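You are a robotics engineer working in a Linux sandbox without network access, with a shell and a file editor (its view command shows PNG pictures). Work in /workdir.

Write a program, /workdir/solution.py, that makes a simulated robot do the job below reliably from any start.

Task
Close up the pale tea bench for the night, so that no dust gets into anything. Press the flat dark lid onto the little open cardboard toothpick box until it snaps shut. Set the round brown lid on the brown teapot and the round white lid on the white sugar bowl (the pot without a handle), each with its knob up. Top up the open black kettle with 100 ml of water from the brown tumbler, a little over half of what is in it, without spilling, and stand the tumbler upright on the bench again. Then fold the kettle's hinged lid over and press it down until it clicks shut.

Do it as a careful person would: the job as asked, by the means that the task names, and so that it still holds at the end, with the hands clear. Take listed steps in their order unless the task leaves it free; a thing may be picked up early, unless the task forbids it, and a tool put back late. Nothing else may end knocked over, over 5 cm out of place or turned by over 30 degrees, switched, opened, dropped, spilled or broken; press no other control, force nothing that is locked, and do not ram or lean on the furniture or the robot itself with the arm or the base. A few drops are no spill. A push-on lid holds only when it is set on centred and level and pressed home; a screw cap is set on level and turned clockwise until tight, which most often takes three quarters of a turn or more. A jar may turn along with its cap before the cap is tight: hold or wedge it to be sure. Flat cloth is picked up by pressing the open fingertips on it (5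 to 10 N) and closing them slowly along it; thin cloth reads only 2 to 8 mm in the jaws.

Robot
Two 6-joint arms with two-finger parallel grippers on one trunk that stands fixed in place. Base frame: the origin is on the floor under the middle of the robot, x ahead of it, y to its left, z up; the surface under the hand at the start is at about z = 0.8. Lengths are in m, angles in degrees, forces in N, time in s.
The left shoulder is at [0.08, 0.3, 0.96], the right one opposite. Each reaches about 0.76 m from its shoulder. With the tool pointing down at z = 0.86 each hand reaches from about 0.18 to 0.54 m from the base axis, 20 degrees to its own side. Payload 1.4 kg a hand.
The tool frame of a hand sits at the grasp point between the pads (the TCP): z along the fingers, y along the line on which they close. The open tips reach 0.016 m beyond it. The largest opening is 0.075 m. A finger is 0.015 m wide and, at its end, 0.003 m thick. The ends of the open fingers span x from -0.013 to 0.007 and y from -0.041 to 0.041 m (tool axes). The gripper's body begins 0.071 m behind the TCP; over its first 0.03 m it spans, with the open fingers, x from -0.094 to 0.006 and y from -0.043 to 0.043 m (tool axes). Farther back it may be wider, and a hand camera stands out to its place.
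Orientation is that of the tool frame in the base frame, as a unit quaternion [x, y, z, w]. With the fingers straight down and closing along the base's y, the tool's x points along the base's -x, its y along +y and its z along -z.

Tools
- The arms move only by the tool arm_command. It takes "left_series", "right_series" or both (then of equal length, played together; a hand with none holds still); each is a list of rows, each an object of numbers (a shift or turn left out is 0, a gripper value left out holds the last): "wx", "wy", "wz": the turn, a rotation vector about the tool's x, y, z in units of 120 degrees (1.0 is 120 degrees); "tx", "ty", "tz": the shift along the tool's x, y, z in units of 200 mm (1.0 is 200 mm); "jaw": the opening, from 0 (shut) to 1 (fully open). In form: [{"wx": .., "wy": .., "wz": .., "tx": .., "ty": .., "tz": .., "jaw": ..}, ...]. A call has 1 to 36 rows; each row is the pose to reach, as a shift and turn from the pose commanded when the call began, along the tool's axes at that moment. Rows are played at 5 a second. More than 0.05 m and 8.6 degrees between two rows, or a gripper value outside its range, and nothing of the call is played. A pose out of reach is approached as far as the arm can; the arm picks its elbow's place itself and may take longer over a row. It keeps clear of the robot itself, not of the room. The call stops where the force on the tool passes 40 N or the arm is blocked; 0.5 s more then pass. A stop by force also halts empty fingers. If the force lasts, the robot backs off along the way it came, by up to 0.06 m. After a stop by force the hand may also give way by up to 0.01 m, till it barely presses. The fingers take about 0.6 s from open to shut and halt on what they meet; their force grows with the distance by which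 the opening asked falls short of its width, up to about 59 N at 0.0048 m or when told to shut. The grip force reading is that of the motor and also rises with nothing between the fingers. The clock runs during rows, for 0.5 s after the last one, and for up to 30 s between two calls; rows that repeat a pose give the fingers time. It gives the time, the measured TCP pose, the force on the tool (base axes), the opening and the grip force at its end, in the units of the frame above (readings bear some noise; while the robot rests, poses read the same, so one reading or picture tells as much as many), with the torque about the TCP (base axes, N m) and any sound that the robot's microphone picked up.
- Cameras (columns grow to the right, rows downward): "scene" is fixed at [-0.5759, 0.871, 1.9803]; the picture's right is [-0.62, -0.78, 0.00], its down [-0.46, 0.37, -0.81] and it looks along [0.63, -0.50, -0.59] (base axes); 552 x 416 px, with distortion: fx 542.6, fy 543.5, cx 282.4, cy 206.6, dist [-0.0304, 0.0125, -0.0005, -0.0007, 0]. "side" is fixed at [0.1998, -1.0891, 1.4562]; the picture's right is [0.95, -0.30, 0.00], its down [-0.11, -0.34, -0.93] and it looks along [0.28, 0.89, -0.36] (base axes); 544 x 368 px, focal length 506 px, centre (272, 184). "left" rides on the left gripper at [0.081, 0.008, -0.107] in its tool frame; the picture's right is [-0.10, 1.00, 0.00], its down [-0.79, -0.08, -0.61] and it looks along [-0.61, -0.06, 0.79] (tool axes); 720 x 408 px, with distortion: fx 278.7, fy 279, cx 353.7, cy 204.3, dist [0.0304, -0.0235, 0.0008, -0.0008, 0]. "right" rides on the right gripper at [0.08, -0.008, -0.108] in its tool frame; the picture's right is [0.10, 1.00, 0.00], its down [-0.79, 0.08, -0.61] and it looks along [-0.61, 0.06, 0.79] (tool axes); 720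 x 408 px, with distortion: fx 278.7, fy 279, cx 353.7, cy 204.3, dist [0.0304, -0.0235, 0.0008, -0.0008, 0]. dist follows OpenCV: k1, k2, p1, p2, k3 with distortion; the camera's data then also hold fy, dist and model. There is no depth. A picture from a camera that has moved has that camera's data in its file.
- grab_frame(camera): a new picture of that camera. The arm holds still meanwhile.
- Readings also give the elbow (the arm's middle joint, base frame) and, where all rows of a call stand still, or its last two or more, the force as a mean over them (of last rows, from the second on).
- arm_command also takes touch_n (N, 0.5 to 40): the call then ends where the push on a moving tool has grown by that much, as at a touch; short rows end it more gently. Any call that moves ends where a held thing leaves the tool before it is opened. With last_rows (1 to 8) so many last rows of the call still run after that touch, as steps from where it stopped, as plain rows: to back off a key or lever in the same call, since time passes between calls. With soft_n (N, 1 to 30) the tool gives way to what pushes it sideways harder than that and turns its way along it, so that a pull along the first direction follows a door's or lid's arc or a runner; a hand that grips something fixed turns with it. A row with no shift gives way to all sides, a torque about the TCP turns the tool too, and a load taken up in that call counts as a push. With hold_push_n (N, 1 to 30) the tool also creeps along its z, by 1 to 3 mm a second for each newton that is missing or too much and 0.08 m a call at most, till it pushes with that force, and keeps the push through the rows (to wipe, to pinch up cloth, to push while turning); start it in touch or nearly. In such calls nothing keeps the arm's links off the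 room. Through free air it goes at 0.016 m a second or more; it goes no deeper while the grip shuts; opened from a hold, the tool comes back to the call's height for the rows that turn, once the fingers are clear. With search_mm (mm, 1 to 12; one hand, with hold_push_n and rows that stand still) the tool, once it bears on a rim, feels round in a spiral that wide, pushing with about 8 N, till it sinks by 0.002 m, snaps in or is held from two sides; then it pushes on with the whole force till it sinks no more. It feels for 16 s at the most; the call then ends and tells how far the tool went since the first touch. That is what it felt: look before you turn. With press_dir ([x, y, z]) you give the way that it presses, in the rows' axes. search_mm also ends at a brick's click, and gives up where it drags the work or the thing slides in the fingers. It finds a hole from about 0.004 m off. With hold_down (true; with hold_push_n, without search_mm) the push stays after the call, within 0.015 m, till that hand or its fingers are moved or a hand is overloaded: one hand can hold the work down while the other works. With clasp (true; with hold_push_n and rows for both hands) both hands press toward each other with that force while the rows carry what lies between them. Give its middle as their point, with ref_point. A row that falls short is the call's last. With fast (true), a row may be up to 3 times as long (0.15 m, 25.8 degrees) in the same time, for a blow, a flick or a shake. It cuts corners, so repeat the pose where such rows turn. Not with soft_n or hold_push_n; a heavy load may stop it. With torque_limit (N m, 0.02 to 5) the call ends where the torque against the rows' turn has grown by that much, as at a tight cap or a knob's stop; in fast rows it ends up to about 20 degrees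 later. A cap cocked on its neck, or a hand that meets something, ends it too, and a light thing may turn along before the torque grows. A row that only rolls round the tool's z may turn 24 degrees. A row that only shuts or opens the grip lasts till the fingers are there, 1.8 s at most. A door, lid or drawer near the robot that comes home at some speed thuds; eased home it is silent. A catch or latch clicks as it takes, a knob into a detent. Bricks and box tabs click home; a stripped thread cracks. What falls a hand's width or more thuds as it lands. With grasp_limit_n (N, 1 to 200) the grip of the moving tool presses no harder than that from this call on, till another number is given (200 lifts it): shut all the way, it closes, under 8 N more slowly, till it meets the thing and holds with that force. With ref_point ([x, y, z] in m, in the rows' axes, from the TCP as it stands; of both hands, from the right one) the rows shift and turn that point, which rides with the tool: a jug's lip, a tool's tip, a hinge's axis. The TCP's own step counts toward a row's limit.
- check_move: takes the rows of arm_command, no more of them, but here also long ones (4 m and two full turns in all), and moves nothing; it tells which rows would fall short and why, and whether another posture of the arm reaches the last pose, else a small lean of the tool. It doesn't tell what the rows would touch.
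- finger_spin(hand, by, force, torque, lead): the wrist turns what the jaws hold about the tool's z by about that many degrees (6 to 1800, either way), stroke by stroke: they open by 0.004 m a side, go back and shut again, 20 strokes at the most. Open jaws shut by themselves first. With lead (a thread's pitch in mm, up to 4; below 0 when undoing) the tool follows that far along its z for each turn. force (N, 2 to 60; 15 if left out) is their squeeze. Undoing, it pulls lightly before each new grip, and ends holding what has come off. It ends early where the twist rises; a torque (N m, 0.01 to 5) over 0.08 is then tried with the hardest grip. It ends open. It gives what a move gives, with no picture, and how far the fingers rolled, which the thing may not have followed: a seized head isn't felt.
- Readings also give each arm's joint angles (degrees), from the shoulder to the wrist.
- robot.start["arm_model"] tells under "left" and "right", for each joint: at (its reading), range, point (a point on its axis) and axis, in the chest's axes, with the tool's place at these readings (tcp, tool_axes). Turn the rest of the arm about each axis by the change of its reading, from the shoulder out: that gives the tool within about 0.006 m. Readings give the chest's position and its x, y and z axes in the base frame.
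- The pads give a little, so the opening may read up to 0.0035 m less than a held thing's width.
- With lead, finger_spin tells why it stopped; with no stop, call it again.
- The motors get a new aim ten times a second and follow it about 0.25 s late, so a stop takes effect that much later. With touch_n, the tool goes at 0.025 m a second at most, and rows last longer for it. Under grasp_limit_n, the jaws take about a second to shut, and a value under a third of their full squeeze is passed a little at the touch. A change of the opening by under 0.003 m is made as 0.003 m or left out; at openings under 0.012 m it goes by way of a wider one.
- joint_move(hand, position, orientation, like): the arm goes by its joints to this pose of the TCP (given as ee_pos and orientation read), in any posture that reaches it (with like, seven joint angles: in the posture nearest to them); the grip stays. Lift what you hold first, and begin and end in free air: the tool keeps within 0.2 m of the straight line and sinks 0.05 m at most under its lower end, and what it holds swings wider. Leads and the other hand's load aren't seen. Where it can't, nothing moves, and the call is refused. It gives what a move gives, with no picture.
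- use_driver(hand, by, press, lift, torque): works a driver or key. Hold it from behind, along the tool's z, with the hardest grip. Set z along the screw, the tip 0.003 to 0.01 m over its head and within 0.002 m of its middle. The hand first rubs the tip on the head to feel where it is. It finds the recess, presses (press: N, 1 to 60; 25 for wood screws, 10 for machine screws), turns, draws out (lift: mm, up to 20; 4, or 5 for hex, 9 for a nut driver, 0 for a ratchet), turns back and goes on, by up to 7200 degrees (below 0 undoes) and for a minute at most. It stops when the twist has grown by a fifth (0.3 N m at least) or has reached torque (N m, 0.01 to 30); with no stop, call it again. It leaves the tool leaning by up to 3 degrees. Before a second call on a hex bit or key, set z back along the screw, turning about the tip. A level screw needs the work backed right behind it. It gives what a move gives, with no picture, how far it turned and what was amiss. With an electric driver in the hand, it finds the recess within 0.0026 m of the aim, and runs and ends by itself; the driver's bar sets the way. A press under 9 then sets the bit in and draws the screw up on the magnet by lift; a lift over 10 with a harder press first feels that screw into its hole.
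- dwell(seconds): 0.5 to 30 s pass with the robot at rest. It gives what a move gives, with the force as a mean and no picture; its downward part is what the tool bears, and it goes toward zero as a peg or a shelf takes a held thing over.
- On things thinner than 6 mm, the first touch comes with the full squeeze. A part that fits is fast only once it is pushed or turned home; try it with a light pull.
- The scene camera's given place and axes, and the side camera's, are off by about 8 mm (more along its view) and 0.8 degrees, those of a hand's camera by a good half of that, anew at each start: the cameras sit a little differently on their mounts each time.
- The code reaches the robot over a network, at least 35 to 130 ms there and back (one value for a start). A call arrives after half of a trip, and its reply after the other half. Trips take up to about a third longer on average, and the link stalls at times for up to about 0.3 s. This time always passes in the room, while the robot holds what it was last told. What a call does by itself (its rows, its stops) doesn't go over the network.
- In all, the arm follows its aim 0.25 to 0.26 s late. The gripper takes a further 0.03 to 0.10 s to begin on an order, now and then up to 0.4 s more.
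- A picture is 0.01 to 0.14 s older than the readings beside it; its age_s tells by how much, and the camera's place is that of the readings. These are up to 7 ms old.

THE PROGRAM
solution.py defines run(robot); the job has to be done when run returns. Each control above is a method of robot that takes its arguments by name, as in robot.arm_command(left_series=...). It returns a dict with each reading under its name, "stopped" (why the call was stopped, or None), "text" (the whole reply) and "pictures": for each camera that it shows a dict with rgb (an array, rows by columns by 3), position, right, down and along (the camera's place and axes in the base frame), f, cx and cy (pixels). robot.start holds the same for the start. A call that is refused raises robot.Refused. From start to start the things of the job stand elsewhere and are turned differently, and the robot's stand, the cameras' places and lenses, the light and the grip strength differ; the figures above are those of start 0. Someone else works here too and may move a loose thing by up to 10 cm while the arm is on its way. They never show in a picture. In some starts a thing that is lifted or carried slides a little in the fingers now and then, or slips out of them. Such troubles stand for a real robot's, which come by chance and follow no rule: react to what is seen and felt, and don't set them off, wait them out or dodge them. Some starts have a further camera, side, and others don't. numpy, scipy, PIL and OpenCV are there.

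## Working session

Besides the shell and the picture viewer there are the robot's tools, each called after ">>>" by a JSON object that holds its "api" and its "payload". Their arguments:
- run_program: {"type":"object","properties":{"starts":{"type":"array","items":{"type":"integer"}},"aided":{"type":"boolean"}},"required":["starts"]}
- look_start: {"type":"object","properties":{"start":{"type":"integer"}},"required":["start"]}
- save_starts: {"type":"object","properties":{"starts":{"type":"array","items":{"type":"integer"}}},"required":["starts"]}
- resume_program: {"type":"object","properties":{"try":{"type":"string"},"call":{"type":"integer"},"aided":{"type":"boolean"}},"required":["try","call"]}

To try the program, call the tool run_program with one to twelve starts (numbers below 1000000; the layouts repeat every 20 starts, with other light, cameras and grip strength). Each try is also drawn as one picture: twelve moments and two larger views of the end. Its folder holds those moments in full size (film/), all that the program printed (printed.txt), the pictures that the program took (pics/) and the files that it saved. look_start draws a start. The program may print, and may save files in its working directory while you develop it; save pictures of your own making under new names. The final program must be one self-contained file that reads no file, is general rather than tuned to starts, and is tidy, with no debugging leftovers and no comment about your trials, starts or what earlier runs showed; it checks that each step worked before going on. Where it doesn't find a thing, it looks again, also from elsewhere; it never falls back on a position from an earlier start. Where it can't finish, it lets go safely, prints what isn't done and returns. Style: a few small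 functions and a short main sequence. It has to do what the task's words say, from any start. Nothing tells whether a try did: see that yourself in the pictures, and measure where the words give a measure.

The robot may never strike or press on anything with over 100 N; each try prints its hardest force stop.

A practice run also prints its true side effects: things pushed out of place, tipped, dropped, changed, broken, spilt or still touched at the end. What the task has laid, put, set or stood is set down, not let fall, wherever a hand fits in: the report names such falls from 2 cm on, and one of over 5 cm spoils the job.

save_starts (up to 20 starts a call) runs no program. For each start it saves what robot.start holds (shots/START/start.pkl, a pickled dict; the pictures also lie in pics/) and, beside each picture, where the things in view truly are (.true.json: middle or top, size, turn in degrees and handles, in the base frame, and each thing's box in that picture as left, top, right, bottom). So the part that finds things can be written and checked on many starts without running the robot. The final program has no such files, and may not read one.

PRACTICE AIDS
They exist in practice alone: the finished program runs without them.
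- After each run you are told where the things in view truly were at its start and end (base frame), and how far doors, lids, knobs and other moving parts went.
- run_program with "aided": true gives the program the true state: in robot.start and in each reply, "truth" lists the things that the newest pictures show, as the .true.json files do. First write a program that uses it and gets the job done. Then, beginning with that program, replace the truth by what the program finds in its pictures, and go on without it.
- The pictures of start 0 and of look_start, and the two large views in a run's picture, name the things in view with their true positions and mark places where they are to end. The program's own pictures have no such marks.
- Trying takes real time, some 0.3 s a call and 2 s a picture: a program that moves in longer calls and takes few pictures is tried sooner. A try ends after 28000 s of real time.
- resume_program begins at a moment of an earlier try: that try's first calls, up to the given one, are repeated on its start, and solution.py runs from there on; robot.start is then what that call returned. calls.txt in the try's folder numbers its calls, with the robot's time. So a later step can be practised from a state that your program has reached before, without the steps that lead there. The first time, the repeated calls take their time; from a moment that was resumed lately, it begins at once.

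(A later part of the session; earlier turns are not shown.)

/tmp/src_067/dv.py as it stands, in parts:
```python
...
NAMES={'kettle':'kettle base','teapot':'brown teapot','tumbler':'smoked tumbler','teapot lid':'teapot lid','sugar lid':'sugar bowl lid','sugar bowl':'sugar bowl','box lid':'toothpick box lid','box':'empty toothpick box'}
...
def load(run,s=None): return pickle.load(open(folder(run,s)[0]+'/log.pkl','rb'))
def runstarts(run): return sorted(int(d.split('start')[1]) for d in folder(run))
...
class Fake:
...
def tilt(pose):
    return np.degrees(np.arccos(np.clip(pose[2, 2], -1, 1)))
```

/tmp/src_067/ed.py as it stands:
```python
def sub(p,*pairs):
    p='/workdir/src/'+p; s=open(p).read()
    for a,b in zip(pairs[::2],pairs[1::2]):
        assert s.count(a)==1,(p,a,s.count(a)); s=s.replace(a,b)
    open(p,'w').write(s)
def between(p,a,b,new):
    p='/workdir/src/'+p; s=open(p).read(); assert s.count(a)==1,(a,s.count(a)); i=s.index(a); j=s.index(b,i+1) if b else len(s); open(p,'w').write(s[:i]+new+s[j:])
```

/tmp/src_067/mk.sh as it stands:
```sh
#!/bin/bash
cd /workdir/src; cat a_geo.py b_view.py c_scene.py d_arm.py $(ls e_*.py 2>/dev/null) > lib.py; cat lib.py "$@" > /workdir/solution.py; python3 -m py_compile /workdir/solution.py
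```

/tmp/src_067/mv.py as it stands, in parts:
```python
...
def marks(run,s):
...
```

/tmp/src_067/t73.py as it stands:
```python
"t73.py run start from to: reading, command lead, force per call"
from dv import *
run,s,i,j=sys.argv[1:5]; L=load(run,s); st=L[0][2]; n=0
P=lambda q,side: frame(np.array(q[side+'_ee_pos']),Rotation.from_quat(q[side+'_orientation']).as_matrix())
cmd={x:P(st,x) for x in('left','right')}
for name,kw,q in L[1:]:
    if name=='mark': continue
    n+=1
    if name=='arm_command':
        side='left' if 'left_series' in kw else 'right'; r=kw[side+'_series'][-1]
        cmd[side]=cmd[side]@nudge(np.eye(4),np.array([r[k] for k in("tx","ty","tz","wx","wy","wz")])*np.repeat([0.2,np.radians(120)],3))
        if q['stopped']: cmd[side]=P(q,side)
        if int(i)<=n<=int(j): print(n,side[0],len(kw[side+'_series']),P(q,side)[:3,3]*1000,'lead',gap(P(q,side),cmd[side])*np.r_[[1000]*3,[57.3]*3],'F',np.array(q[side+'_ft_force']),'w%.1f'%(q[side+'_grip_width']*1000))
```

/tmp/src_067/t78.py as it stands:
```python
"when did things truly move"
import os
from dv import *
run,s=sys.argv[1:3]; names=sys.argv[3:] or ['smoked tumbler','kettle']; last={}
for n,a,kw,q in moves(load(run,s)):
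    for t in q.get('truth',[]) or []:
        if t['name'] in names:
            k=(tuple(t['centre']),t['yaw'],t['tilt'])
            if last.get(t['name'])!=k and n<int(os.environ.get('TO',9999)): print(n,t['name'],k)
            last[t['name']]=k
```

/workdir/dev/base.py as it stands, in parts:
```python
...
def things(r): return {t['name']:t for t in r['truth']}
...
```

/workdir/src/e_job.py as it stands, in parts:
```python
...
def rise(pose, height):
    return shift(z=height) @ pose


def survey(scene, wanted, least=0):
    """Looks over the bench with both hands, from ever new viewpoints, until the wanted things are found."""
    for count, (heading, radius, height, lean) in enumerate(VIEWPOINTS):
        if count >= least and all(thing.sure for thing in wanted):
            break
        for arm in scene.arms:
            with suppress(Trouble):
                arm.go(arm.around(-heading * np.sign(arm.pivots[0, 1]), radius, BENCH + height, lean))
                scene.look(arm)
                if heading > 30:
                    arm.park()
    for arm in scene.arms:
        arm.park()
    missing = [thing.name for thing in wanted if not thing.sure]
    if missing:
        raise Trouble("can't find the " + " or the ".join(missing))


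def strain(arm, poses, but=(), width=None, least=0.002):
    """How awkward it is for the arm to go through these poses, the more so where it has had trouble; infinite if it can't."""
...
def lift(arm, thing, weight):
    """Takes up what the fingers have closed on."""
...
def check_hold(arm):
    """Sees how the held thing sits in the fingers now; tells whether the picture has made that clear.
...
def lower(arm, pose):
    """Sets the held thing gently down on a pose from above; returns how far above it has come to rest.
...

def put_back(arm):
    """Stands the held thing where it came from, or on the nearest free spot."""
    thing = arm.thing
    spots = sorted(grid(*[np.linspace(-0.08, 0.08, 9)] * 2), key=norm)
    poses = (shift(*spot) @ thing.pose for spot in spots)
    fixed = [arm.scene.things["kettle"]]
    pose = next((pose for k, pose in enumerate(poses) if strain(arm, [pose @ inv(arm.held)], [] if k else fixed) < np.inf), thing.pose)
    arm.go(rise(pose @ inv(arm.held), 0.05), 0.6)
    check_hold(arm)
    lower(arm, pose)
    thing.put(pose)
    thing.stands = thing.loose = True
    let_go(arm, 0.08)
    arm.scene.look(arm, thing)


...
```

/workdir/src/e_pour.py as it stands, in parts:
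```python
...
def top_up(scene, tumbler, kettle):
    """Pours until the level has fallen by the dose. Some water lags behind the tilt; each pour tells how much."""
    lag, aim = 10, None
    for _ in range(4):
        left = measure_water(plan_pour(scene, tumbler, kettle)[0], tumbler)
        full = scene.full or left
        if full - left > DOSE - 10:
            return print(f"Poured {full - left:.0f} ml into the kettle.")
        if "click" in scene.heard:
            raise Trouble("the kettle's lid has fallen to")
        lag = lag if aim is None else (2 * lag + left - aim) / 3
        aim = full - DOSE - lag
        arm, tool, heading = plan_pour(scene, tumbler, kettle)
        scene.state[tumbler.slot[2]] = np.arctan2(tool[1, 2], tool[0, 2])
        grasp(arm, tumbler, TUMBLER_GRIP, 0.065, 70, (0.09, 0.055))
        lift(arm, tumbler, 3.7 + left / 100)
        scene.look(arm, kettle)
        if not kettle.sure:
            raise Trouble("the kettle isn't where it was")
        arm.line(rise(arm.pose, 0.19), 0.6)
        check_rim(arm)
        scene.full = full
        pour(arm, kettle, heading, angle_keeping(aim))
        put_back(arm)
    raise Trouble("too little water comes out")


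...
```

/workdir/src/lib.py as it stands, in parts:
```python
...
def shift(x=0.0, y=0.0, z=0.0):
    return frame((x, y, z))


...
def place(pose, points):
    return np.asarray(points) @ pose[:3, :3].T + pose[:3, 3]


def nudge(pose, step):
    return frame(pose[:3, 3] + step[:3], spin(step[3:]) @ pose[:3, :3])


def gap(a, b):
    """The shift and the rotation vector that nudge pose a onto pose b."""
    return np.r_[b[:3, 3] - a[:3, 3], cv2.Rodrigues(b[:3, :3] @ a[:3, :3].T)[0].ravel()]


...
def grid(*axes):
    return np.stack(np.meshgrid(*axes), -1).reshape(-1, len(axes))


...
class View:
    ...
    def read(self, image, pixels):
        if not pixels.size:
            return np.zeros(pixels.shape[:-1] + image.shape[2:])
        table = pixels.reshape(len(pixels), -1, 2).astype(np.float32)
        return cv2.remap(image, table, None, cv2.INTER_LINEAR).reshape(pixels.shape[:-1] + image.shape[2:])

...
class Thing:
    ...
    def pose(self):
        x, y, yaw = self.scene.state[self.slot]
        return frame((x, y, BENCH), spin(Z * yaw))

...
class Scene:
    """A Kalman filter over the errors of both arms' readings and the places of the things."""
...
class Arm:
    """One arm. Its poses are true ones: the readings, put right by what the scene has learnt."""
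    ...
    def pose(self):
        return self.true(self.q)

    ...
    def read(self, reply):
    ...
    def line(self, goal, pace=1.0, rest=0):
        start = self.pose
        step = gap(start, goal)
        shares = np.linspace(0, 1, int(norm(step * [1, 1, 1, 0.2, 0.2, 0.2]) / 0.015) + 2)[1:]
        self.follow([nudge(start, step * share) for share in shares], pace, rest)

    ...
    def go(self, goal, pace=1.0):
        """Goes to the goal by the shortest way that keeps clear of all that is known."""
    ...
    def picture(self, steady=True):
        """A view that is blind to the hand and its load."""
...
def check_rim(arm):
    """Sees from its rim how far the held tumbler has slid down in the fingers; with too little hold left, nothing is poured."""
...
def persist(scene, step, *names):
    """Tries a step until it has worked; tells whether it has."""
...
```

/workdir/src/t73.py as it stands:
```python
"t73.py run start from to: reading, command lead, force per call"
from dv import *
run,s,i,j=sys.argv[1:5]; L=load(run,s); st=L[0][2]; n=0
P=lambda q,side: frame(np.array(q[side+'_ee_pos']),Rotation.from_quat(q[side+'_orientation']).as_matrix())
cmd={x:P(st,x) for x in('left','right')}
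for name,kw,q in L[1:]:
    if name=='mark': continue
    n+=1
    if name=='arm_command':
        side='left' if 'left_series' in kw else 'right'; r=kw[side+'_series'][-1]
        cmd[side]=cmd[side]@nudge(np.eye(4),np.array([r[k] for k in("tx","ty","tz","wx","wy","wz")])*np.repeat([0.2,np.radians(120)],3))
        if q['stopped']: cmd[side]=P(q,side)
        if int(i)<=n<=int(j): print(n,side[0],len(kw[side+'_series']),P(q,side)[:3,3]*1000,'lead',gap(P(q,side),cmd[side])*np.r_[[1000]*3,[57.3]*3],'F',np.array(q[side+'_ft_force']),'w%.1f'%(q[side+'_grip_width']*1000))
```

View /workdir/runs/069_start93/film.png

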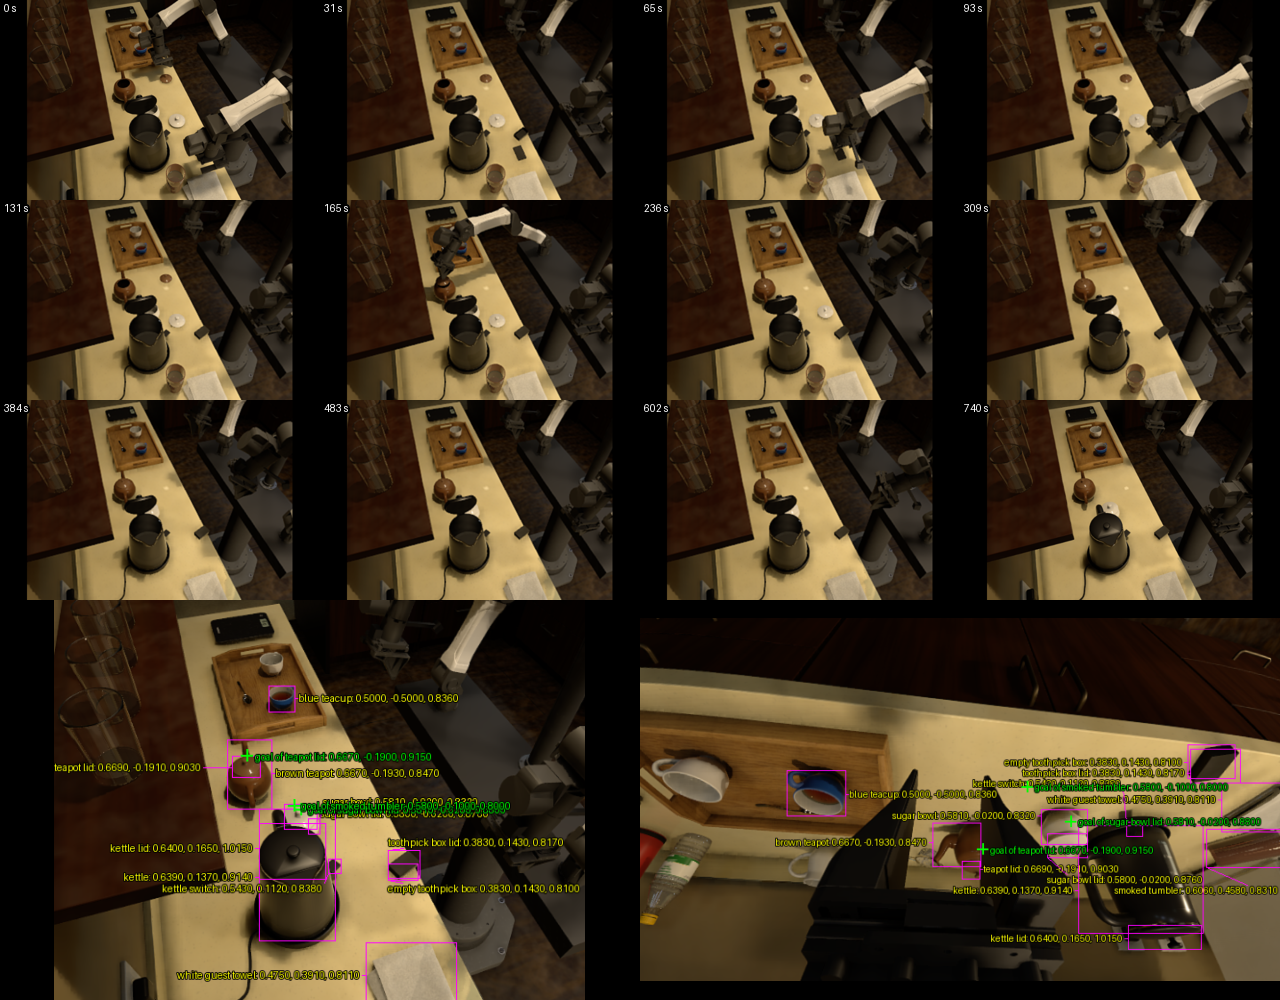

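```bash
cd /workdir/src; export OMP_NUM_THREADS=1; python3 t73.py 69 93 189 198; cat > t97.py <<'E'
"check_rim on the picture after the first lift"
from mv import *
for run in sys.argv[1:]:
  for s in runstarts(run):
    prev=None
    for n,sc,a,T in marks(run,s):
        if a.bench_colour is None: a.picture()
        if a.thing and a.thing.name=='tumbler' and prev!='tumbler':
            h=a.held; true=T['smoked tumbler']['centre'][2]-.065
            try: check_rim(a); r='ok'
            except Trouble as e: r='TROUBLE'
            print(run,s,n,r,'slide seen %.0f'%((inv(a.held)@h)[2,3]*1000),'true %.0f'%(((a.pose@h)[2,3]-true)*1000),'w %.1f'%(a.width*1000))
        prev=a.thing and a.thing.name
E
python3 t97.py 69 67 66 65 64; python3 mv.py 69 93 36 37; grep -v "survey$\|let_go\|check_rim \[0. 0. 0.\]" ../runs/069_start104/notes.txt | tail -22
```

```text
189 l 3 [569.5 323.5 904.8] lead [-2.1  2.9 -5.3  0.5  0.8  0.2] F [ 0.7 -1.3  2.1] w74.8
190 l 4 [570.2 322.7 905.8] lead [-0.7  0.8 -1.   0.   0.2  0.1] F [-1.3 -0.2  0.5] w74.8
191 l 4 [570.  322.8 905.8] lead [-0.5  0.7 -1.  -0.1  0.2 -0. ] F [ 0.4 -1.2  0.8] w65.1
192 l 3 [571.4 323.3 910.4] lead [11.7  1.7 37.1 -0.6 -6.3  1.1] F [-2.4  0.6 -6.2] w65.1
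193 l 3 [568.3 323.4 936.8] lead [10.1  0.5 33.4 -0.2 -5.6  0.4] F [-0.7  0.3 -6.2] w66.2
196 l 16 [ 571.1  324.7 1038.3] lead [0. 0. 0. 0. 0. 0.] F [ 3.3 -1.1  0.9] w0.0
197 l 4 [ 571.1  324.2 1038.2] lead [ 0.   0.5  0.1  0.  -0.1  0. ] F [ 0.  -0.3  0. ] w0.0
198 l 4 [ 570.9  324.  1038.3] lead [ 0.2  0.7  0.   0.  -0.1  0. ] F [-0.2  0.3 -1.4] w40.0
69 88 39 ok slide seen 0 true 1 w 64.8
69 93 37 TROUBLE slide seen 26 true 30 w 66.2
69 94 37 ok slide seen -0 true 1 w 65.4
69 95 46 ok slide seen 0 true 1 w 66.4
69 96 46 ok slide seen 0 true 1 w 65.9
69 97 36 ok slide seen 0 true 2 w 65.2
69 98 40 ok slide seen -0 true 0 w 65.3
69 99 31 ok slide seen 0 true 2 w 64.3
69 100 41 ok slide seen -0 true 1 w 65.5
69 102 31 ok slide seen -0 true 1 w 65.4
69 103 33 ok slide seen 0 true 2 w 65.8
69 104 38 TROUBLE slide seen 14 true 15 w 65.3
69 104 51 ok slide seen 0 true 1 w 65.3
67 78 51 ok slide seen 0 true 1 w 64.0
67 79 35 ok slide seen 0 true 2 w 64.4
67 80 53 ok slide seen -0 true 2 w 65.1
67 82 33 ok slide seen 0 true 1 w 65.5
67 83 34 ok slide seen -0 true 2 w 66.0
67 85 37 ok slide seen 0 true 1 w 65.6
67 87 36 ok slide seen -0 true 1 w 65.7
67 88 41 ok slide seen 0 true 1 w 65.0
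67 89 36 ok slide seen 0 true 2 w 65.8
67 90 30 ok slide seen 0 true 2 w 65.6
67 91 33 ok slide seen 0 true 1 w 65.3
67 92 31 ok slide seen 0 true 1 w 64.5
66 62 32 ok slide seen 0 true 2 w 65.6
66 69 37 ok slide seen -0 true 2 w 65.8
66 86 36 ok slide seen -0 true 1 w 64.9
65 62 60 ok slide seen 0 true 2 w 65.6
65 62 70 ok slide seen 0 true 1 w 65.3
65 63 32 ok slide seen 0 true 2 w 66.0
65 65 34 ok slide seen -0 true 1 w 65.6
65 67 35 ok slide seen 0 true 1 w 65.6
65 68 34 ok slide seen 0 true 1 w 64.8
65 69 44 ok slide seen 0 true 2 w 65.5
65 70 41 ok slide seen 0 true 1 w 65.9
65 71 32 ok slide seen 0 true 1 w 65.6
65 72 32 ok slide seen 0 true 1 w 64.7
65 73 34 ok slide seen -0 true 2 w 64.9
65 75 36 ok slide seen 0 true 1 w 65.7
65 77 39 ok slide seen 0 true 2 w 65.1
64 40 38 ok slide seen 0 true 1 w 65.7
64 58 50 ok slide seen -0 true 1 w 64.2
64 60 46 ok slide seen -0 true 2 w 64.9
64 64 31 ok slide seen 0 true 1 w 64.4
64 66 36 ok slide seen -0 true 1 w 65.1
64 74 37 ok slide seen 0 true 1 w 65.1
64 76 38 ok slide seen 0 true 1 w 65.8
64 84 31 ok slide seen -0 true 2 w 64.2
140 t233 p28 check_hold True [ 0.6 -0.2  0.4  0.4  0.4 -0.3]
151 t245 p28 lower 4.8 [ 1.2 -0.9  4.8 -0.3 -0.5 -0. ] [-3.1  1.6  1.4]
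157 t251 p30 confirm sugar bowl True [529.5  29.9]
159 t253 p31 check_hold True [ 2.7 -0.1  6.   0.6  0.8 -0.5]
169 t264 p31 lower -2.4 [ 1.5 -0.8 -2.4 -0.3 -0.6 -0. ] [ 3.6 -2.6  5. ]
185 t292 p35 measure_water 180.7
189 t303 p36 confirm tumbler True [528.6 381.6]
192 t305 p37 confirm tumbler True [530.1 380.1]
198 t314 p37 close_on left tumbler w64.3 lean70 [-0.3 -0.1 -0.8  0.   0.3  0. ]
204 t322 p39 check_rim TROUBLE the tumbler has slid in the fingers
209 t330 p40 check_hold True [ 0.3  0.4 -1.6 -0.1  0.1  0.2]
221 t340 p40 lower -0.1 [ 4.1  0.9  0.1  0.1 -1.1  0.2] [-2.6  1.2  3.2]
247 t385 p47 measure_water 181.1
251 t395 p48 confirm tumbler True [530.3 379.7]
258 t401 p50 confirm tumbler True [530.1 379.5]
264 t410 p50 close_on left tumbler w65.3 lean69 [-1.2 -0.2 -2.2 -0.2  0.7 -0. ]
286 t445 p55 pour 50 74.1
289 t450 p56 check_hold False [0. 0. 0. 0. 0. 0.]
300 t460 p56 lower -1.5 [ 4.   0.2 -1.3  0.1 -1.1 -0.1] [-1.1 -0.8  2.7]
315 t483 p60 measure_water 70.3
328 t514 p61 close_on left kettle w23.1 lean88 [-0.1  0.9 -0.7  0.   0.3  0.2]
331 t528 p61 press True heard: snapheard: click
```

View /workdir/view/a.png

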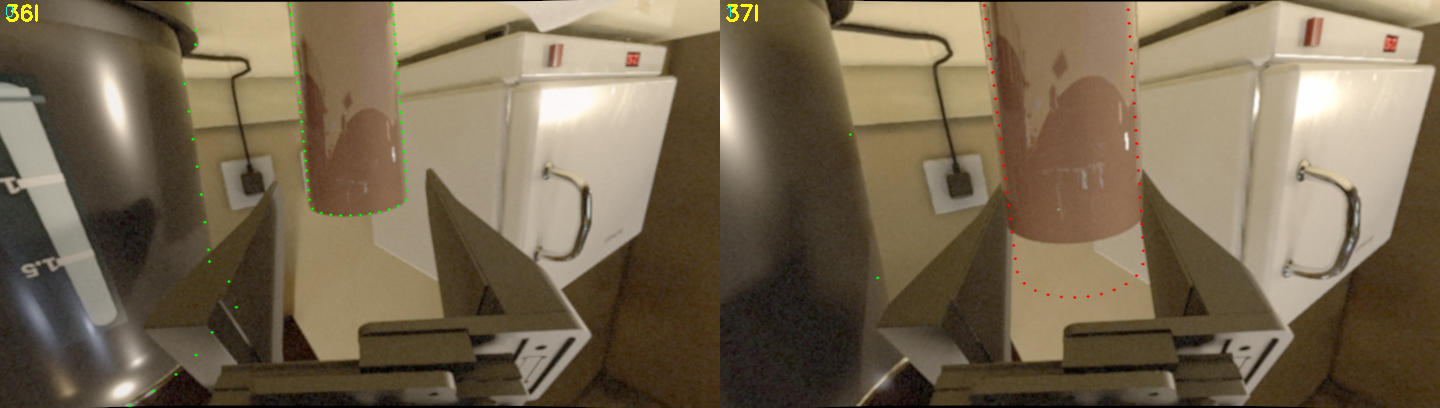

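```bash
cd /workdir/src; export OMP_NUM_THREADS=1; cat > /tmp/p.py <<'E'
from ed import *
sub('e_pour.py','''        lift(arm, tumbler, 3.7 + left / 100)
''','''        lift(arm, tumbler, 3.7 + left / 100)
        check_rim(arm)
''','''            with suppress(Trouble):
                arm.line(rise(arm.pose, 0.03), 0.5)
            put_back(arm)
''','''            if carried_off(arm):
                with suppress(Trouble):
                    arm.line(rise(arm.pose, 0.03), 0.5)
            put_back(arm)
''')
sub('e_job.py','''def put_back(arm):
''','''def carried_off(arm):
    """Tells whether the held thing is no longer just over the place where it was picked up."""
    away = gap(arm.thing.pose, arm.pose @ arm.held)
    return norm(away[:2]) > 0.015 or away[2] > 0.045


def put_back(arm):
''','''    arm.go(rise(pose @ inv(arm.held), 0.05), 0.6)
    check_hold(arm)
''','''    if carried_off(arm):
        arm.go(rise(pose @ inv(arm.held), 0.05), 0.6)
        check_hold(arm)
    else:
        pose = thing.pose
''')
E
PYTHONPATH=. python3 /tmp/p.py; grep -n "def put_back" -A20 e_job.py; for s in 93 95 98; do grep -B1 -A3 "confirm sugar lid False" ../runs/069_start$s/notes.txt; python3 t78.py 69 $s "sugar bowl lid" | head -4; done; cat t88.py; python3 t88.py 66 67 69
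```

```text
176:def put_back(arm):
177-    """Stands the held thing where it came from, or on the nearest free spot."""
178-    thing = arm.thing
179-    spots = sorted(grid(*[np.linspace(-0.08, 0.08, 9)] * 2), key=norm)
180-    poses = (shift(*spot) @ thing.pose for spot in spots)
181-    fixed = [arm.scene.things["kettle"]]
182-    pose = next((pose for k, pose in enumerate(poses) if strain(arm, [pose @ inv(arm.held)], [] if k else fixed) < np.inf), thing.pose)
183-    if carried_off(arm):
184-        arm.go(rise(pose @ inv(arm.held), 0.05), 0.6)
185-        check_hold(arm)
186-    else:
187-        pose = thing.pose
188-    lower(arm, pose)
189-    thing.put(pose)
190-    thing.stands = thing.loose = True
191-    let_go(arm, 0.08)
192-    arm.scene.look(arm, thing)
193-
194-
195-def press(arm, sound, newtons):
196-    """Presses straight down, harder and harder, until the sound is heard."""
106 t182 p19 survey
112 t206 p21 confirm sugar lid False [468.5  43.7]
130 t243 p25 survey
135 t266 p26 confirm sugar lid True [411.4   6.1]
138 t269 p27 confirm sugar lid True [410.5   5.8]
1 sugar bowl lid ((0.467, 0.044, 0.818), -150.0, 0)
108 sugar bowl lid ((0.41, 0.007, 0.818), -153.0, 0)
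143 sugar bowl lid ((0.407, 0.005, 0.842), -153.0, 0)
146 sugar bowl lid ((0.563, -0.024, 0.954), -168.0, 0)
113 t176 p22 survey
118 t199 p23 confirm sugar lid False [455.4 -30.1]
128 t221 p25 survey
132 t244 p26 confirm sugar lid True [470.7  65.4]
135 t246 p27 confirm sugar lid True [470.6  65.6]
1 sugar bowl lid ((0.455, -0.03, 0.818), 154.0, 0)
115 sugar bowl lid ((0.47, 0.064, 0.818), 153.0, 0)
116 sugar bowl lid ((0.471, 0.065, 0.818), 153.0, 0)
139 sugar bowl lid ((0.47, 0.065, 0.818), 153.0, 0)
122 t190 p25 survey
126 t212 p26 confirm sugar lid False [490.1 138.6]
136 t233 p28 survey
142 t257 p29 confirm sugar lid True [418.9 195.2]
147 t262 p30 confirm sugar lid True [418.1 194.5]
1 sugar bowl lid ((0.491, 0.138, 0.818), 83.0, 0)
124 sugar bowl lid ((0.42, 0.193, 0.818), 81.0, 0)
151 sugar bowl lid ((0.419, 0.193, 0.819), 81.0, 0)
152 sugar bowl lid ((0.417, 0.191, 0.84), 81.0, 1)
"pour: estimated vs true tilt"
from dv import *
R=[]
for run in sys.argv[1:]:
  for s in runstarts(run):
    N=[l.split() for l in open(folder(run,s)[0]+'/notes.txt')]
    P=[l for l in N if len(l)>5 and l[3]=='pour' and l[4]!='TROUBLE']; W=[(int(l[0]),float(l[4])) for l in N if len(l)==5 and l[3]=='measure_water']
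    if not P: continue
    end=int(P[0][0]); left=[w for n,w in W if n>end][:1]
    if not left: continue
    L=load(run,s); r=Fake(L[0][2]); sc=Scene(); arms=[Arm(r,sc,x) for x in('left','right')]; a=arms[0]; n=0; T={}; o=[]; held=None; up=[]
    for name,kw,q in L[1:]:
        if name=='mark': sc.state=q['state'].copy(); held=q['held'] if q['thing']=='tumbler' else None; a.lash=q['lash'][0]; continue
        n+=1
        for t in q.get('truth',[]) or []: T[t['name']]=t
        if 'left_ee_pos' in q: a.read(q)
        if n>end: break
        if name=='arm_command' and held is not None:
            o.append((tilt(a.pose@held),T[NAMES['tumbler']]['tilt'],q['left_grip_force'],q['left_grip_width']*1000))
    o=np.array(o); k=o[:,0]>60; e=(o[:,1]-o[:,0])
    print(run,s,'cmd',P[0][5],'est max %.1f'%o[:,0].max(),'true-est %.2f'%e[k].mean(),'at42 %.1f'%e[(o[:,0]>38)&(o[:,0]<50)].mean(),'left',left[0],'grip %.0f w %.1f'%tuple(o[k][-1,2:]),(sc.state[:6]*57.3))
    R.append((float(P[0][5]),np.sort(o[:,0])[-3:].mean(),e[k].mean(),left[0],o[k][-1,2],*sc.state[:6]*57.3))
R=np.array(R); print('est-cmd %.2f sd %.2f'%((R[:,1]-R[:,0]).mean(),(R[:,1]-R[:,0]).std()),'true-est %.2f sd %.2f'%(R[:,2].mean(),R[:,2].std()))
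np.set_printoptions(precision=2); print(np.corrcoef(R.T)[2]); print(np.polyfit(R[:,1]+R[:,2],R[:,3],1),(R[:,3]-np.polyval(np.polyfit(R[:,1]+R[:,2],R[:,3],1),R[:,1]+R[:,2])).std())
66 62 cmd 74.2 est max 74.4 true-est -0.15 at42 0.1 left 79.9 grip 58 w 65.6 [ 0.3  0.2 -0.2 -0.4  1.7  3.4]
66 69 cmd 74.6 est max 74.9 true-est -0.07 at42 0.2 left 73.8 grip 48 w 65.3 [-0.   0.3 -0.2  1.6  0.7 -2.5]
66 86 cmd 74.1 est max 74.3 true-est -0.12 at42 -0.6 left 78.5 grip 51 w 64.9 [-0.1  0.3 -0.3 -0.1  1.2 -0.1]
67 78 cmd 73.9 est max 74.3 true-est -0.50 at42 -0.4 left 87.2 grip 56 w 64.0 [ 0.2  0.  -0.1 -2.9  2.4 -1.5]
67 79 cmd 74.4 est max 74.7 true-est 0.48 at42 0.2 left 74.4 grip 55 w 64.4 [ 0.2  0.4  0.3 -0.9 -0.3  4.1]
67 80 cmd 74.3 est max 74.4 true-est -0.51 at42 -0.4 left 83.5 grip 58 w 65.1 [-0.3 -0.1 -0.6  4.5 -2.2  3.3]
67 82 cmd 74.4 est max 74.6 true-est 0.54 at42 0.2 left 75.8 grip 58 w 65.5 [ 0.4  0.3 -0.3 -0.2  1.6  3.5]
67 83 cmd 74.8 est max 74.9 true-est 1.33 at42 0.8 left 65.9 grip 42 w 64.3 [-0.7  0.4  0.   0.9 -1.3 -1.8]
67 85 cmd 74.4 est max 74.7 true-est -0.50 at42 0.2 left 81.4 grip 53 w 65.6 [ 0.2  0.5 -0.3 -1.4  1.2  1.5]
67 87 cmd 74.3 est max 74.4 true-est -0.35 at42 -0.5 left 83.5 grip 51 w 65.7 [-0.1  0.6 -0.5 -2.2  0.  -0.9]
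67 88 cmd 74.8 est max 75.1 true-est -0.37 at42 -0.3 left 78.0 grip 54 w 64.3 [-0.3  0.4 -0.   2.9  0.5 -2.6]
67 89 cmd 74.3 est max 74.6 true-est -0.39 at42 -0.1 left 78.7 grip 49 w 65.6 [-0.   0.2  0.1  1.3  0.7 -2.3]
67 90 cmd 74.6 est max 75.0 true-est -0.45 at42 -0.8 left 82.2 grip 59 w 65.3 [ 0.   0.4 -0.6 -1.1  0.9 -0.7]
67 91 cmd 74.4 est max 74.6 true-est 0.00 at42 0.2 left 78.3 grip 52 w 65.3 [-0.3  0.4 -0.8 -2.7 -0.6  4. ]
67 92 cmd 74.7 est max 74.7 true-est 0.22 at42 0.0 left 75.9 grip 56 w 64.3 [-0.4  0.3 -0.3 -1.2 -0.1 -2. ]
69 88 cmd 74.5 est max 74.7 true-est -0.61 at42 -1.0 left 86.1 grip 53 w 64.2 [-0.3 -0.3  0.2  3.   0.6 -2.6]
69 94 cmd 74.0 est max 74.0 true-est 0.45 at42 0.1 left 87.2 grip 53 w 64.6 [ 0.1 -0.2  0.3 -4.8 -0.9  2.3]
69 95 cmd 74.4 est max 74.8 true-est 0.25 at42 -0.3 left 76.3 grip 52 w 66.2 [ 0.1  0.2 -0.4 -0.8  0.5  0.8]
69 96 cmd 74.2 est max 74.5 true-est 0.55 at42 0.1 left 72.8 grip 58 w 65.5 [ 0.1  0.4 -0.3  1.4  1.2  2.7]
69 97 cmd 74.3 est max 74.3 true-est -0.12 at42 0.1 left 79.3 grip 56 w 65.0 [ 0.5  0.4 -0.4  0.5  2.3 -1. ]
69 98 cmd 73.7 est max 74.0 true-est -0.27 at42 -0.4 left 86.6 grip 55 w 65.2 [ 0.9  0.1  0.1 -3.   2.9 -0.7]
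69 99 cmd 74.2 est max 74.5 true-est -0.12 at42 -0.1 left 83.7 grip 54 w 64.3 [ 0.5  0.3  0.4 -0.9  0.1  4.6]
69 100 cmd 74.3 est max 74.4 true-est 0.48 at42 0.1 left 76.1 grip 58 w 65.5 [ 0.2  0.5 -0.7  4.3 -1.7  4.3]
69 102 cmd 74.2 est max 74.3 true-est -0.47 at42 -0.5 left 86.3 grip 59 w 65.1 [ 0.3  0.4 -0.4 -0.5  1.6  3.3]
69 103 cmd 74.1 est max 74.3 true-est -0.55 at42 -0.9 left 87.5 grip 50 w 65.6 [-0.8  0.8 -0.3  0.8 -1.4 -2.3]
69 104 cmd 74.1 est max 74.3 true-est 0.30 at42 0.3 left 70.3 grip 57 w 65.1 [-0.3  0.4 -0.1 -1.7 -1.  -1.8]
est-cmd 0.08 sd 0.07 true-est -0.04 sd 0.46
[ 0.23  0.21  1.   -0.75 -0.2  -0.09  0.15  0.12 -0.05 -0.3   0.24]
[ -8.29 696.28] 2.911192879859051
```

```bash
cd /workdir/src; export OMP_NUM_THREADS=1; cat > /tmp/p.py <<'E'
from ed import *
between('e_job.py','    thing = arm.thing\n    spots = sorted','    lower(arm, pose)\n    thing.put','''    thing, pose = arm.thing, arm.thing.pose
    if carried_off(arm):
        places = [shift(*spot) @ pose for spot in sorted(grid(*[np.linspace(-0.08, 0.08, 9)] * 2), key=norm)]
        fixed = [arm.scene.things["kettle"]]
        pose = next((spot for k, spot in enumerate(places) if strain(arm, [spot @ inv(arm.held)], [] if k else fixed) < np.inf), pose)
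        arm.go(rise(pose @ inv(arm.held), 0.05), 0.6)
        check_hold(arm)
''')
E
PYTHONPATH=. python3 /tmp/p.py; ./mk.sh tap.py; cat > x24.py <<'E'

def experiment(robot,sc,a):
    a.command=nudge(a.reading,np.array([10.1,.5,33.4,-.2,-5.6,.4])/np.r_[[1000]*3,[57.3]*3])
    try: check_rim(a)
    except Trouble as e: print(e,carried_off(a))
    sc.things['tumbler'].sure=True
    print(persist(sc,top_up,'tumbler','kettle')); persist(sc,clear_hands)
E
python3 mkx.py 69 93 37 x24.py; sed -n 192,196p ../runs/069_start93/calls.txt
```

```text
192 348.2 s arm_command
193 349.4 s arm_command
194 349.4 s grab_frame
195 350.6 s dwell
196 354.1 s arm_command
```

>>> {"api": "resume_program", "payload": {"try": "069_start93", "call": 193, "aided": true}}

```text
start 93: the program ran to its end; ended at 713 s after 233 calls; force stops 0; side effects: none; picture: runs/070_start93/film.png
truly, at the start (base frame, m): empty toothpick box middle [0.388, 0.148, 0.81], turned -158.0 degrees; teapot lid middle [0.429, -0.244, 0.816], turned 164.0 degrees; brown teapot middle [0.667, -0.193, 0.847], turned 83.0 degrees; sugar bowl lid middle [0.467, 0.044, 0.818], turned -150.0 degrees; sugar bowl middle [0.58, -0.02, 0.832], turned 90.0 degrees; smoked tumbler middle [0.58, 0.33, 0.865], turned 90.0 degrees; kettle middle [0.64, 0.137, 0.914], turned -90.0 degrees; tea bench top [0.58, -0.1, 0.8], turned 90.0 degrees; kettle lid middle [0.641, 0.115, 1.072], turned to 82.0 degrees (shut 0.0, open 82.0); toothpick box lid middle [0.43, 0.23, 0.804], turned 90.0 degrees; white guest towel middle [0.474, 0.39, 0.812], its own corners [[0.528, 0.328, 0.803], [0.531, 0.333, 0.809], [0.553, 0.347, 0.807], [0.529, 0.326, 0.819]], 29% lying open; blue teacup middle [0.5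, -0.5, 0.836], turned -140.0 degrees; kettle switch middle [0.543, 0.113, 0.838], turned to 0.0 degrees (shut 0.0, open 14.0); kettle base middle [0.64, 0.168, 0.811], turned -90.0 degrees; tea tray middle [0.54, -0.59, 0.825], turned 90.0 degrees; towel warmer switch middle [0.588, 0.59, 0.834], turned to -7.0 degrees (shut -7.0, open 7.0)
truly, at the end (base frame, m): empty toothpick box middle [0.383, 0.143, 0.81], turned -159.0 degrees; teapot lid middle [0.669, -0.191, 0.903], turned -137.0 degrees; brown teapot middle [0.667, -0.193, 0.847], turned 84.0 degrees; sugar bowl lid middle [0.58, -0.02, 0.876], turned -168.0 degrees; sugar bowl middle [0.581, -0.02, 0.832], turned 90.0 degrees; smoked tumbler middle [0.582, 0.327, 0.865], turned 83.0 degrees; kettle middle [0.64, 0.137, 0.914], turned -90.0 degrees; tea bench top [0.58, -0.1, 0.8], turned 90.0 degrees; kettle lid middle [0.641, 0.115, 1.072], turned to 81.9 degrees (shut 0.0, open 82.0); toothpick box lid middle [0.383, 0.143, 0.817], turned -159.0 degrees; white guest towel middle [0.474, 0.39, 0.812], its own corners [[0.528, 0.328, 0.803], [0.531, 0.333, 0.809], [0.553, 0.347, 0.807], [0.529, 0.326, 0.819]], 29% lying open; blue teacup middle [0.5, -0.5, 0.836], turned -140.0 degrees; kettle switch middle [0.543, 0.113, 0.838], turned to 0.0 degrees (shut 0.0, open 14.0)
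truly, parts that move: kettle lid turns from 0 (shut) to 82 (open) degrees: 82 at the start, 81.9 to 82 on the way, 81.9 at the end; kettle switch turns from 0 (shut) to 14 (open) degrees: 0 at the start, 0 to 0 on the way, 0 at the end; towel warmer switch turns from -7 (shut) to 7 (open) degrees: -7 at the start, -7 to -7 on the way, -7 at the end; teapot cupboard left door turns from 0 (shut) to 95 (open) degrees: 0 at the start, 0 to 0 on the way, 0 at the end; dial turns from 0 (shut) to 355 (open) degrees: 0 at the start, 0 to 0 on the way, 0 at the end
the tumbler has slid in the fingers False
Poured 110 ml into the kettle.
True
```

```bash
cd /workdir/src; export OMP_NUM_THREADS=1; grep -v "let_go\|check_rim \[0. 0. 0.\]" ../runs/070_start93/notes.txt; python3 - <<'E'
from dv import *
L=load(70,93); n=0; last=None
for name,kw,q in L[1:]:
    if name=='mark': continue
    n+=1
    for t in q.get('truth',[]) or []:
        if t['name']=='smoked tumbler':
            k=(tuple(t['centre']),t['yaw'],t['tilt'])
            if k!=last and n<60: print(n,k)
            last=k
E
```

```text
1 t0 p1 check_rim TROUBLE the tumbler has slid in the fingers
14 t361 p1 lower 0.5 [ 4.8 -0.1  0.6  0.  -1.1  0.1] [-0.5 -0.2  2.2]
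20 t372 p2 survey
32 t392 p6 measure_water 182.5
36 t403 p7 confirm tumbler True [579.5 328.2]
41 t408 p8 confirm tumbler True [579.2 326.3]
46 t415 p8 close_on left tumbler w64.2 lean70 [-0.6 -0.6 -2.2 -0.1  0.3 -0.4]
70 t458 p14 pour 50 73.9
73 t463 p15 check_hold True [-5.6  0.1  9.6 -0.  -6.1  0.1]
85 t475 p15 lower -1.8 [ 4.6 -0.3 -1.7 -0.  -1.   0.1] [-4.5  0.6  1.3]
102 t500 p20 measure_water 106.8
106 t510 p21 confirm tumbler True [583.8 328.2]
109 t513 p22 confirm tumbler True [585.1 326.7]
112 t518 p22 close_on left tumbler w64.2 lean70 [ 0.7  0.7  1.2  0.  -0.3  0.1]
136 t562 p28 pour 50 75.1
139 t567 p29 check_hold True [-3.5  0.3  7.2 -0.1 -4.   0.1]
148 t575 p29 lower -4.5 [-0.9  0.  -4.6  0.   0.3  0.1] [-0.8  0.   0.3]
165 t601 p34 measure_water 94.5
169 t612 p35 confirm tumbler True [579.3 328.5]
172 t615 p36 confirm tumbler True [578.9 326.9]
176 t621 p36 close_on left tumbler w64.2 lean70 [ 0.6 -0.1  1.3  0.  -0.6  0.2]
202 t666 p43 pour 50 75.6
205 t671 p44 check_hold True [ 0.  -0.  -0.1  0.   0.  -0. ]
215 t680 p44 lower 0.2 [ 4.6  0.4  0.3 -0.1 -1.1  0.3] [-0.7  0.5  1.3]
232 t706 p49 measure_water 72.8
233 t713 p49 survey
1 ((0.574, 0.329, 0.866), 86.0, 3)
3 ((0.578, 0.329, 0.871), 86.0, 2)
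4 ((0.576, 0.33, 0.87), 87.0, 3)
5 ((0.577, 0.33, 0.871), 87.0, 3)
6 ((0.575, 0.328, 0.871), 86.0, 3)
7 ((0.577, 0.329, 0.871), 87.0, 2)
8 ((0.577, 0.329, 0.866), 86.0, 3)
9 ((0.58, 0.328, 0.866), 86.0, 2)
10 ((0.581, 0.328, 0.866), 86.0, 2)
11 ((0.58, 0.328, 0.866), 87.0, 2)
12 ((0.58, 0.328, 0.866), 86.0, 1)
14 ((0.58, 0.328, 0.866), 87.0, 1)
16 ((0.579, 0.328, 0.865), 87.0, 0)
47 ((0.58, 0.328, 0.87), 87.0, 0)
48 ((0.576, 0.328, 0.893), 87.0, 0)
51 ((0.576, 0.328, 0.894), 87.0, 0)
52 ((0.568, 0.328, 1.082), 86.0, 0)
53 ((0.569, 0.328, 1.083), 86.0, 0)
54 ((0.665, 0.258, 1.061), 6.0, 35)
55 ((0.683, 0.243, 1.061), -10.0, 41)
56 ((0.664, 0.226, 1.056), -13.0, 47)
58 ((0.664, 0.216, 1.055), -28.0, 66)
```

```bash
cd /workdir/src; export OMP_NUM_THREADS=1; cat > t98.py <<'E'
"true tumbler pose in the hand during pours (resumed or whole runs)"
from dv import *
run,s=sys.argv[1:3]; L=load(run,s); st=load(*(sys.argv[3:5] or (run,s)))[0][2]; r=Fake(st); sc=Scene(); arms=[Arm(r,sc,x) for x in('left','right')]; a=arms[0]; n=0; T={}; held=None
for name,kw,q in L[1:]:
    if name=='mark': sc.state=q['state'].copy(); held=q['held'] if q['thing']=='tumbler' else None; a.lash=q['lash'][0]; continue
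    n+=1
    for t in q.get('truth',[]) or []: T[t['name']]=t
    if 'left_ee_pos' in q: a.read(q)
    if name=='arm_command' and held is not None:
        u=T[NAMES['tumbler']]; c=place(a.pose@held,Z*.065)
        print(n,len(kw['left_series']),'est %.1f true %d'%(tilt(a.pose@held),u['tilt']),'centre err (tool)',(np.array(u['centre'])-c)@a.pose[:3,:3]*1000,'grip %.0f w %.1f'%(q['left_grip_force'],q['left_grip_width']*1000))
E
python3 t98.py 70 93 69 93 | sed -n '14,36p;44,66p'
```

```text
15 4 est 1.2 true 1 centre err (tool) [27.2  1.4  5.7] grip 56 w 66.2
16 4 est 1.2 true 0 centre err (tool) [28.   2.2  5. ] grip 0 w 75.0
17 7 est 0.9 true 0 centre err (tool) [26.6  1.3 84.7] grip 0 w 75.0
52 16 est 0.4 true 0 centre err (tool) [2.1 1.9 0.2] grip 55 w 64.2
54 36 est 36.0 true 35 centre err (tool) [ 0.6 -3.2 -0.1] grip 55 w 64.2
55 11 est 42.0 true 41 centre err (tool) [-0.2 -4.2  0.1] grip 55 w 64.2
56 5 est 47.5 true 47 centre err (tool) [ 0.1 -5.   0.6] grip 55 w 64.2
58 5 est 67.9 true 66 centre err (tool) [-3.9 -6.2  3.4] grip 54 w 64.0
60 2 est 71.1 true 68 centre err (tool) [-7.6 -6.2  4.4] grip 52 w 63.8
62 1 est 72.0 true 69 centre err (tool) [-8.6 -6.   4.4] grip 52 w 63.8
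63 1 est 73.2 true 70 centre err (tool) [-8.  -5.9  4.4] grip 52 w 63.8
64 1 est 73.9 true 71 centre err (tool) [-8.7 -5.8  4.4] grip 52 w 63.8
65 1 est 73.8 true 71 centre err (tool) [-7.8 -5.5  4.7] grip 52 w 63.8
66 1 est 74.2 true 71 centre err (tool) [-8.3 -5.6  3.8] grip 52 w 63.8
67 1 est 74.0 true 71 centre err (tool) [-7.9 -5.4  4.2] grip 52 w 63.8
68 16 est 42.3 true 40 centre err (tool) [-5.3 -3.6  4. ] grip 53 w 63.8
69 36 est 6.3 true 12 centre err (tool) [-2.9 -0.8  4. ] grip 52 w 63.8
70 10 est 0.4 true 8 centre err (tool) [-4.1  1.   3.8] grip 52 w 63.8
71 15 est 0.1 true 8 centre err (tool) [-4.5  0.1  3.7] grip 52 w 63.8
74 4 est 5.8 true 2 centre err (tool) [-4.3  1.7  4.7] grip 52 w 63.8
75 2 est 6.0 true 2 centre err (tool) [-4.4  0.9  4.2] grip 52 w 63.8
76 2 est 6.1 true 2 centre err (tool) [-4.9  1.9  4.9] grip 52 w 63.8
77 2 est 6.0 true 2 centre err (tool) [-5.6  1.4  4.4] grip 52 w 63.8
85 1 est 5.3 true 3 centre err (tool) [-6.3  1.   4.1] grip 52 w 63.8
86 4 est 5.3 true 3 centre err (tool) [-5.5  1.2  4.2] grip 53 w 63.8
87 4 est 5.3 true 0 centre err (tool) [-5.8  0.3  7.4] grip 0 w 74.8
88 7 est 5.3 true 0 centre err (tool) [-7.5 -2.7 84.6] grip 0 w 74.8
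118 16 est 0.2 true 0 centre err (tool) [-0.7  2.3  2.4] grip 55 w 64.2
120 36 est 36.2 true 36 centre err (tool) [-0.9 -3.4  2. ] grip 55 w 64.2
121 11 est 42.0 true 41 centre err (tool) [-1.7 -3.1  2.1] grip 55 w 64.2
122 5 est 47.7 true 46 centre err (tool) [-5.9 -4.4  3.6] grip 54 w 63.8
124 6 est 68.7 true 67 centre err (tool) [-7.1 -5.9  3.2] grip 54 w 63.8
126 3 est 71.8 true 70 centre err (tool) [-7.8 -5.7  3.5] grip 53 w 63.8
128 1 est 73.1 true 71 centre err (tool) [-8.3 -5.7  4. ] grip 53 w 63.8
129 1 est 74.5 true 73 centre err (tool) [-8.3 -5.8  3.9] grip 53 w 63.8
130 1 est 74.5 true 73 centre err (tool) [-7.4 -5.3  3.5] grip 53 w 63.8
131 1 est 75.0 true 73 centre err (tool) [-7.7 -5.2  3.4] grip 53 w 63.8
132 1 est 75.3 true 74 centre err (tool) [-8.1 -5.4  3.8] grip 54 w 63.8
133 1 est 75.1 true 74 centre err (tool) [-7.9 -5.   3.6] grip 53 w 63.8
134 16 est 42.4 true 41 centre err (tool) [-9.6 -3.2  1.3] grip 52 w 63.6
135 36 est 5.9 true 8 centre err (tool) [-6.6  0.   1.6] grip 52 w 63.6
136 10 est 0.3 true 4 centre err (tool) [-8.   1.6  1.4] grip 52 w 63.6
137 15 est 0.1 true 3 centre err (tool) [-14.1   1.7  -1. ] grip 49 w 63.1
140 3 est 4.2 true 1 centre err (tool) [-13.6   1.6  -0.9] grip 49 w 63.1
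141 2 est 3.8 true 1 centre err (tool) [-13.7   1.4  -1.1] grip 49 w 63.1
142 2 est 4.0 true 1 centre err (tool) [-14.    1.7  -0.7] grip 49 w 63.1
```

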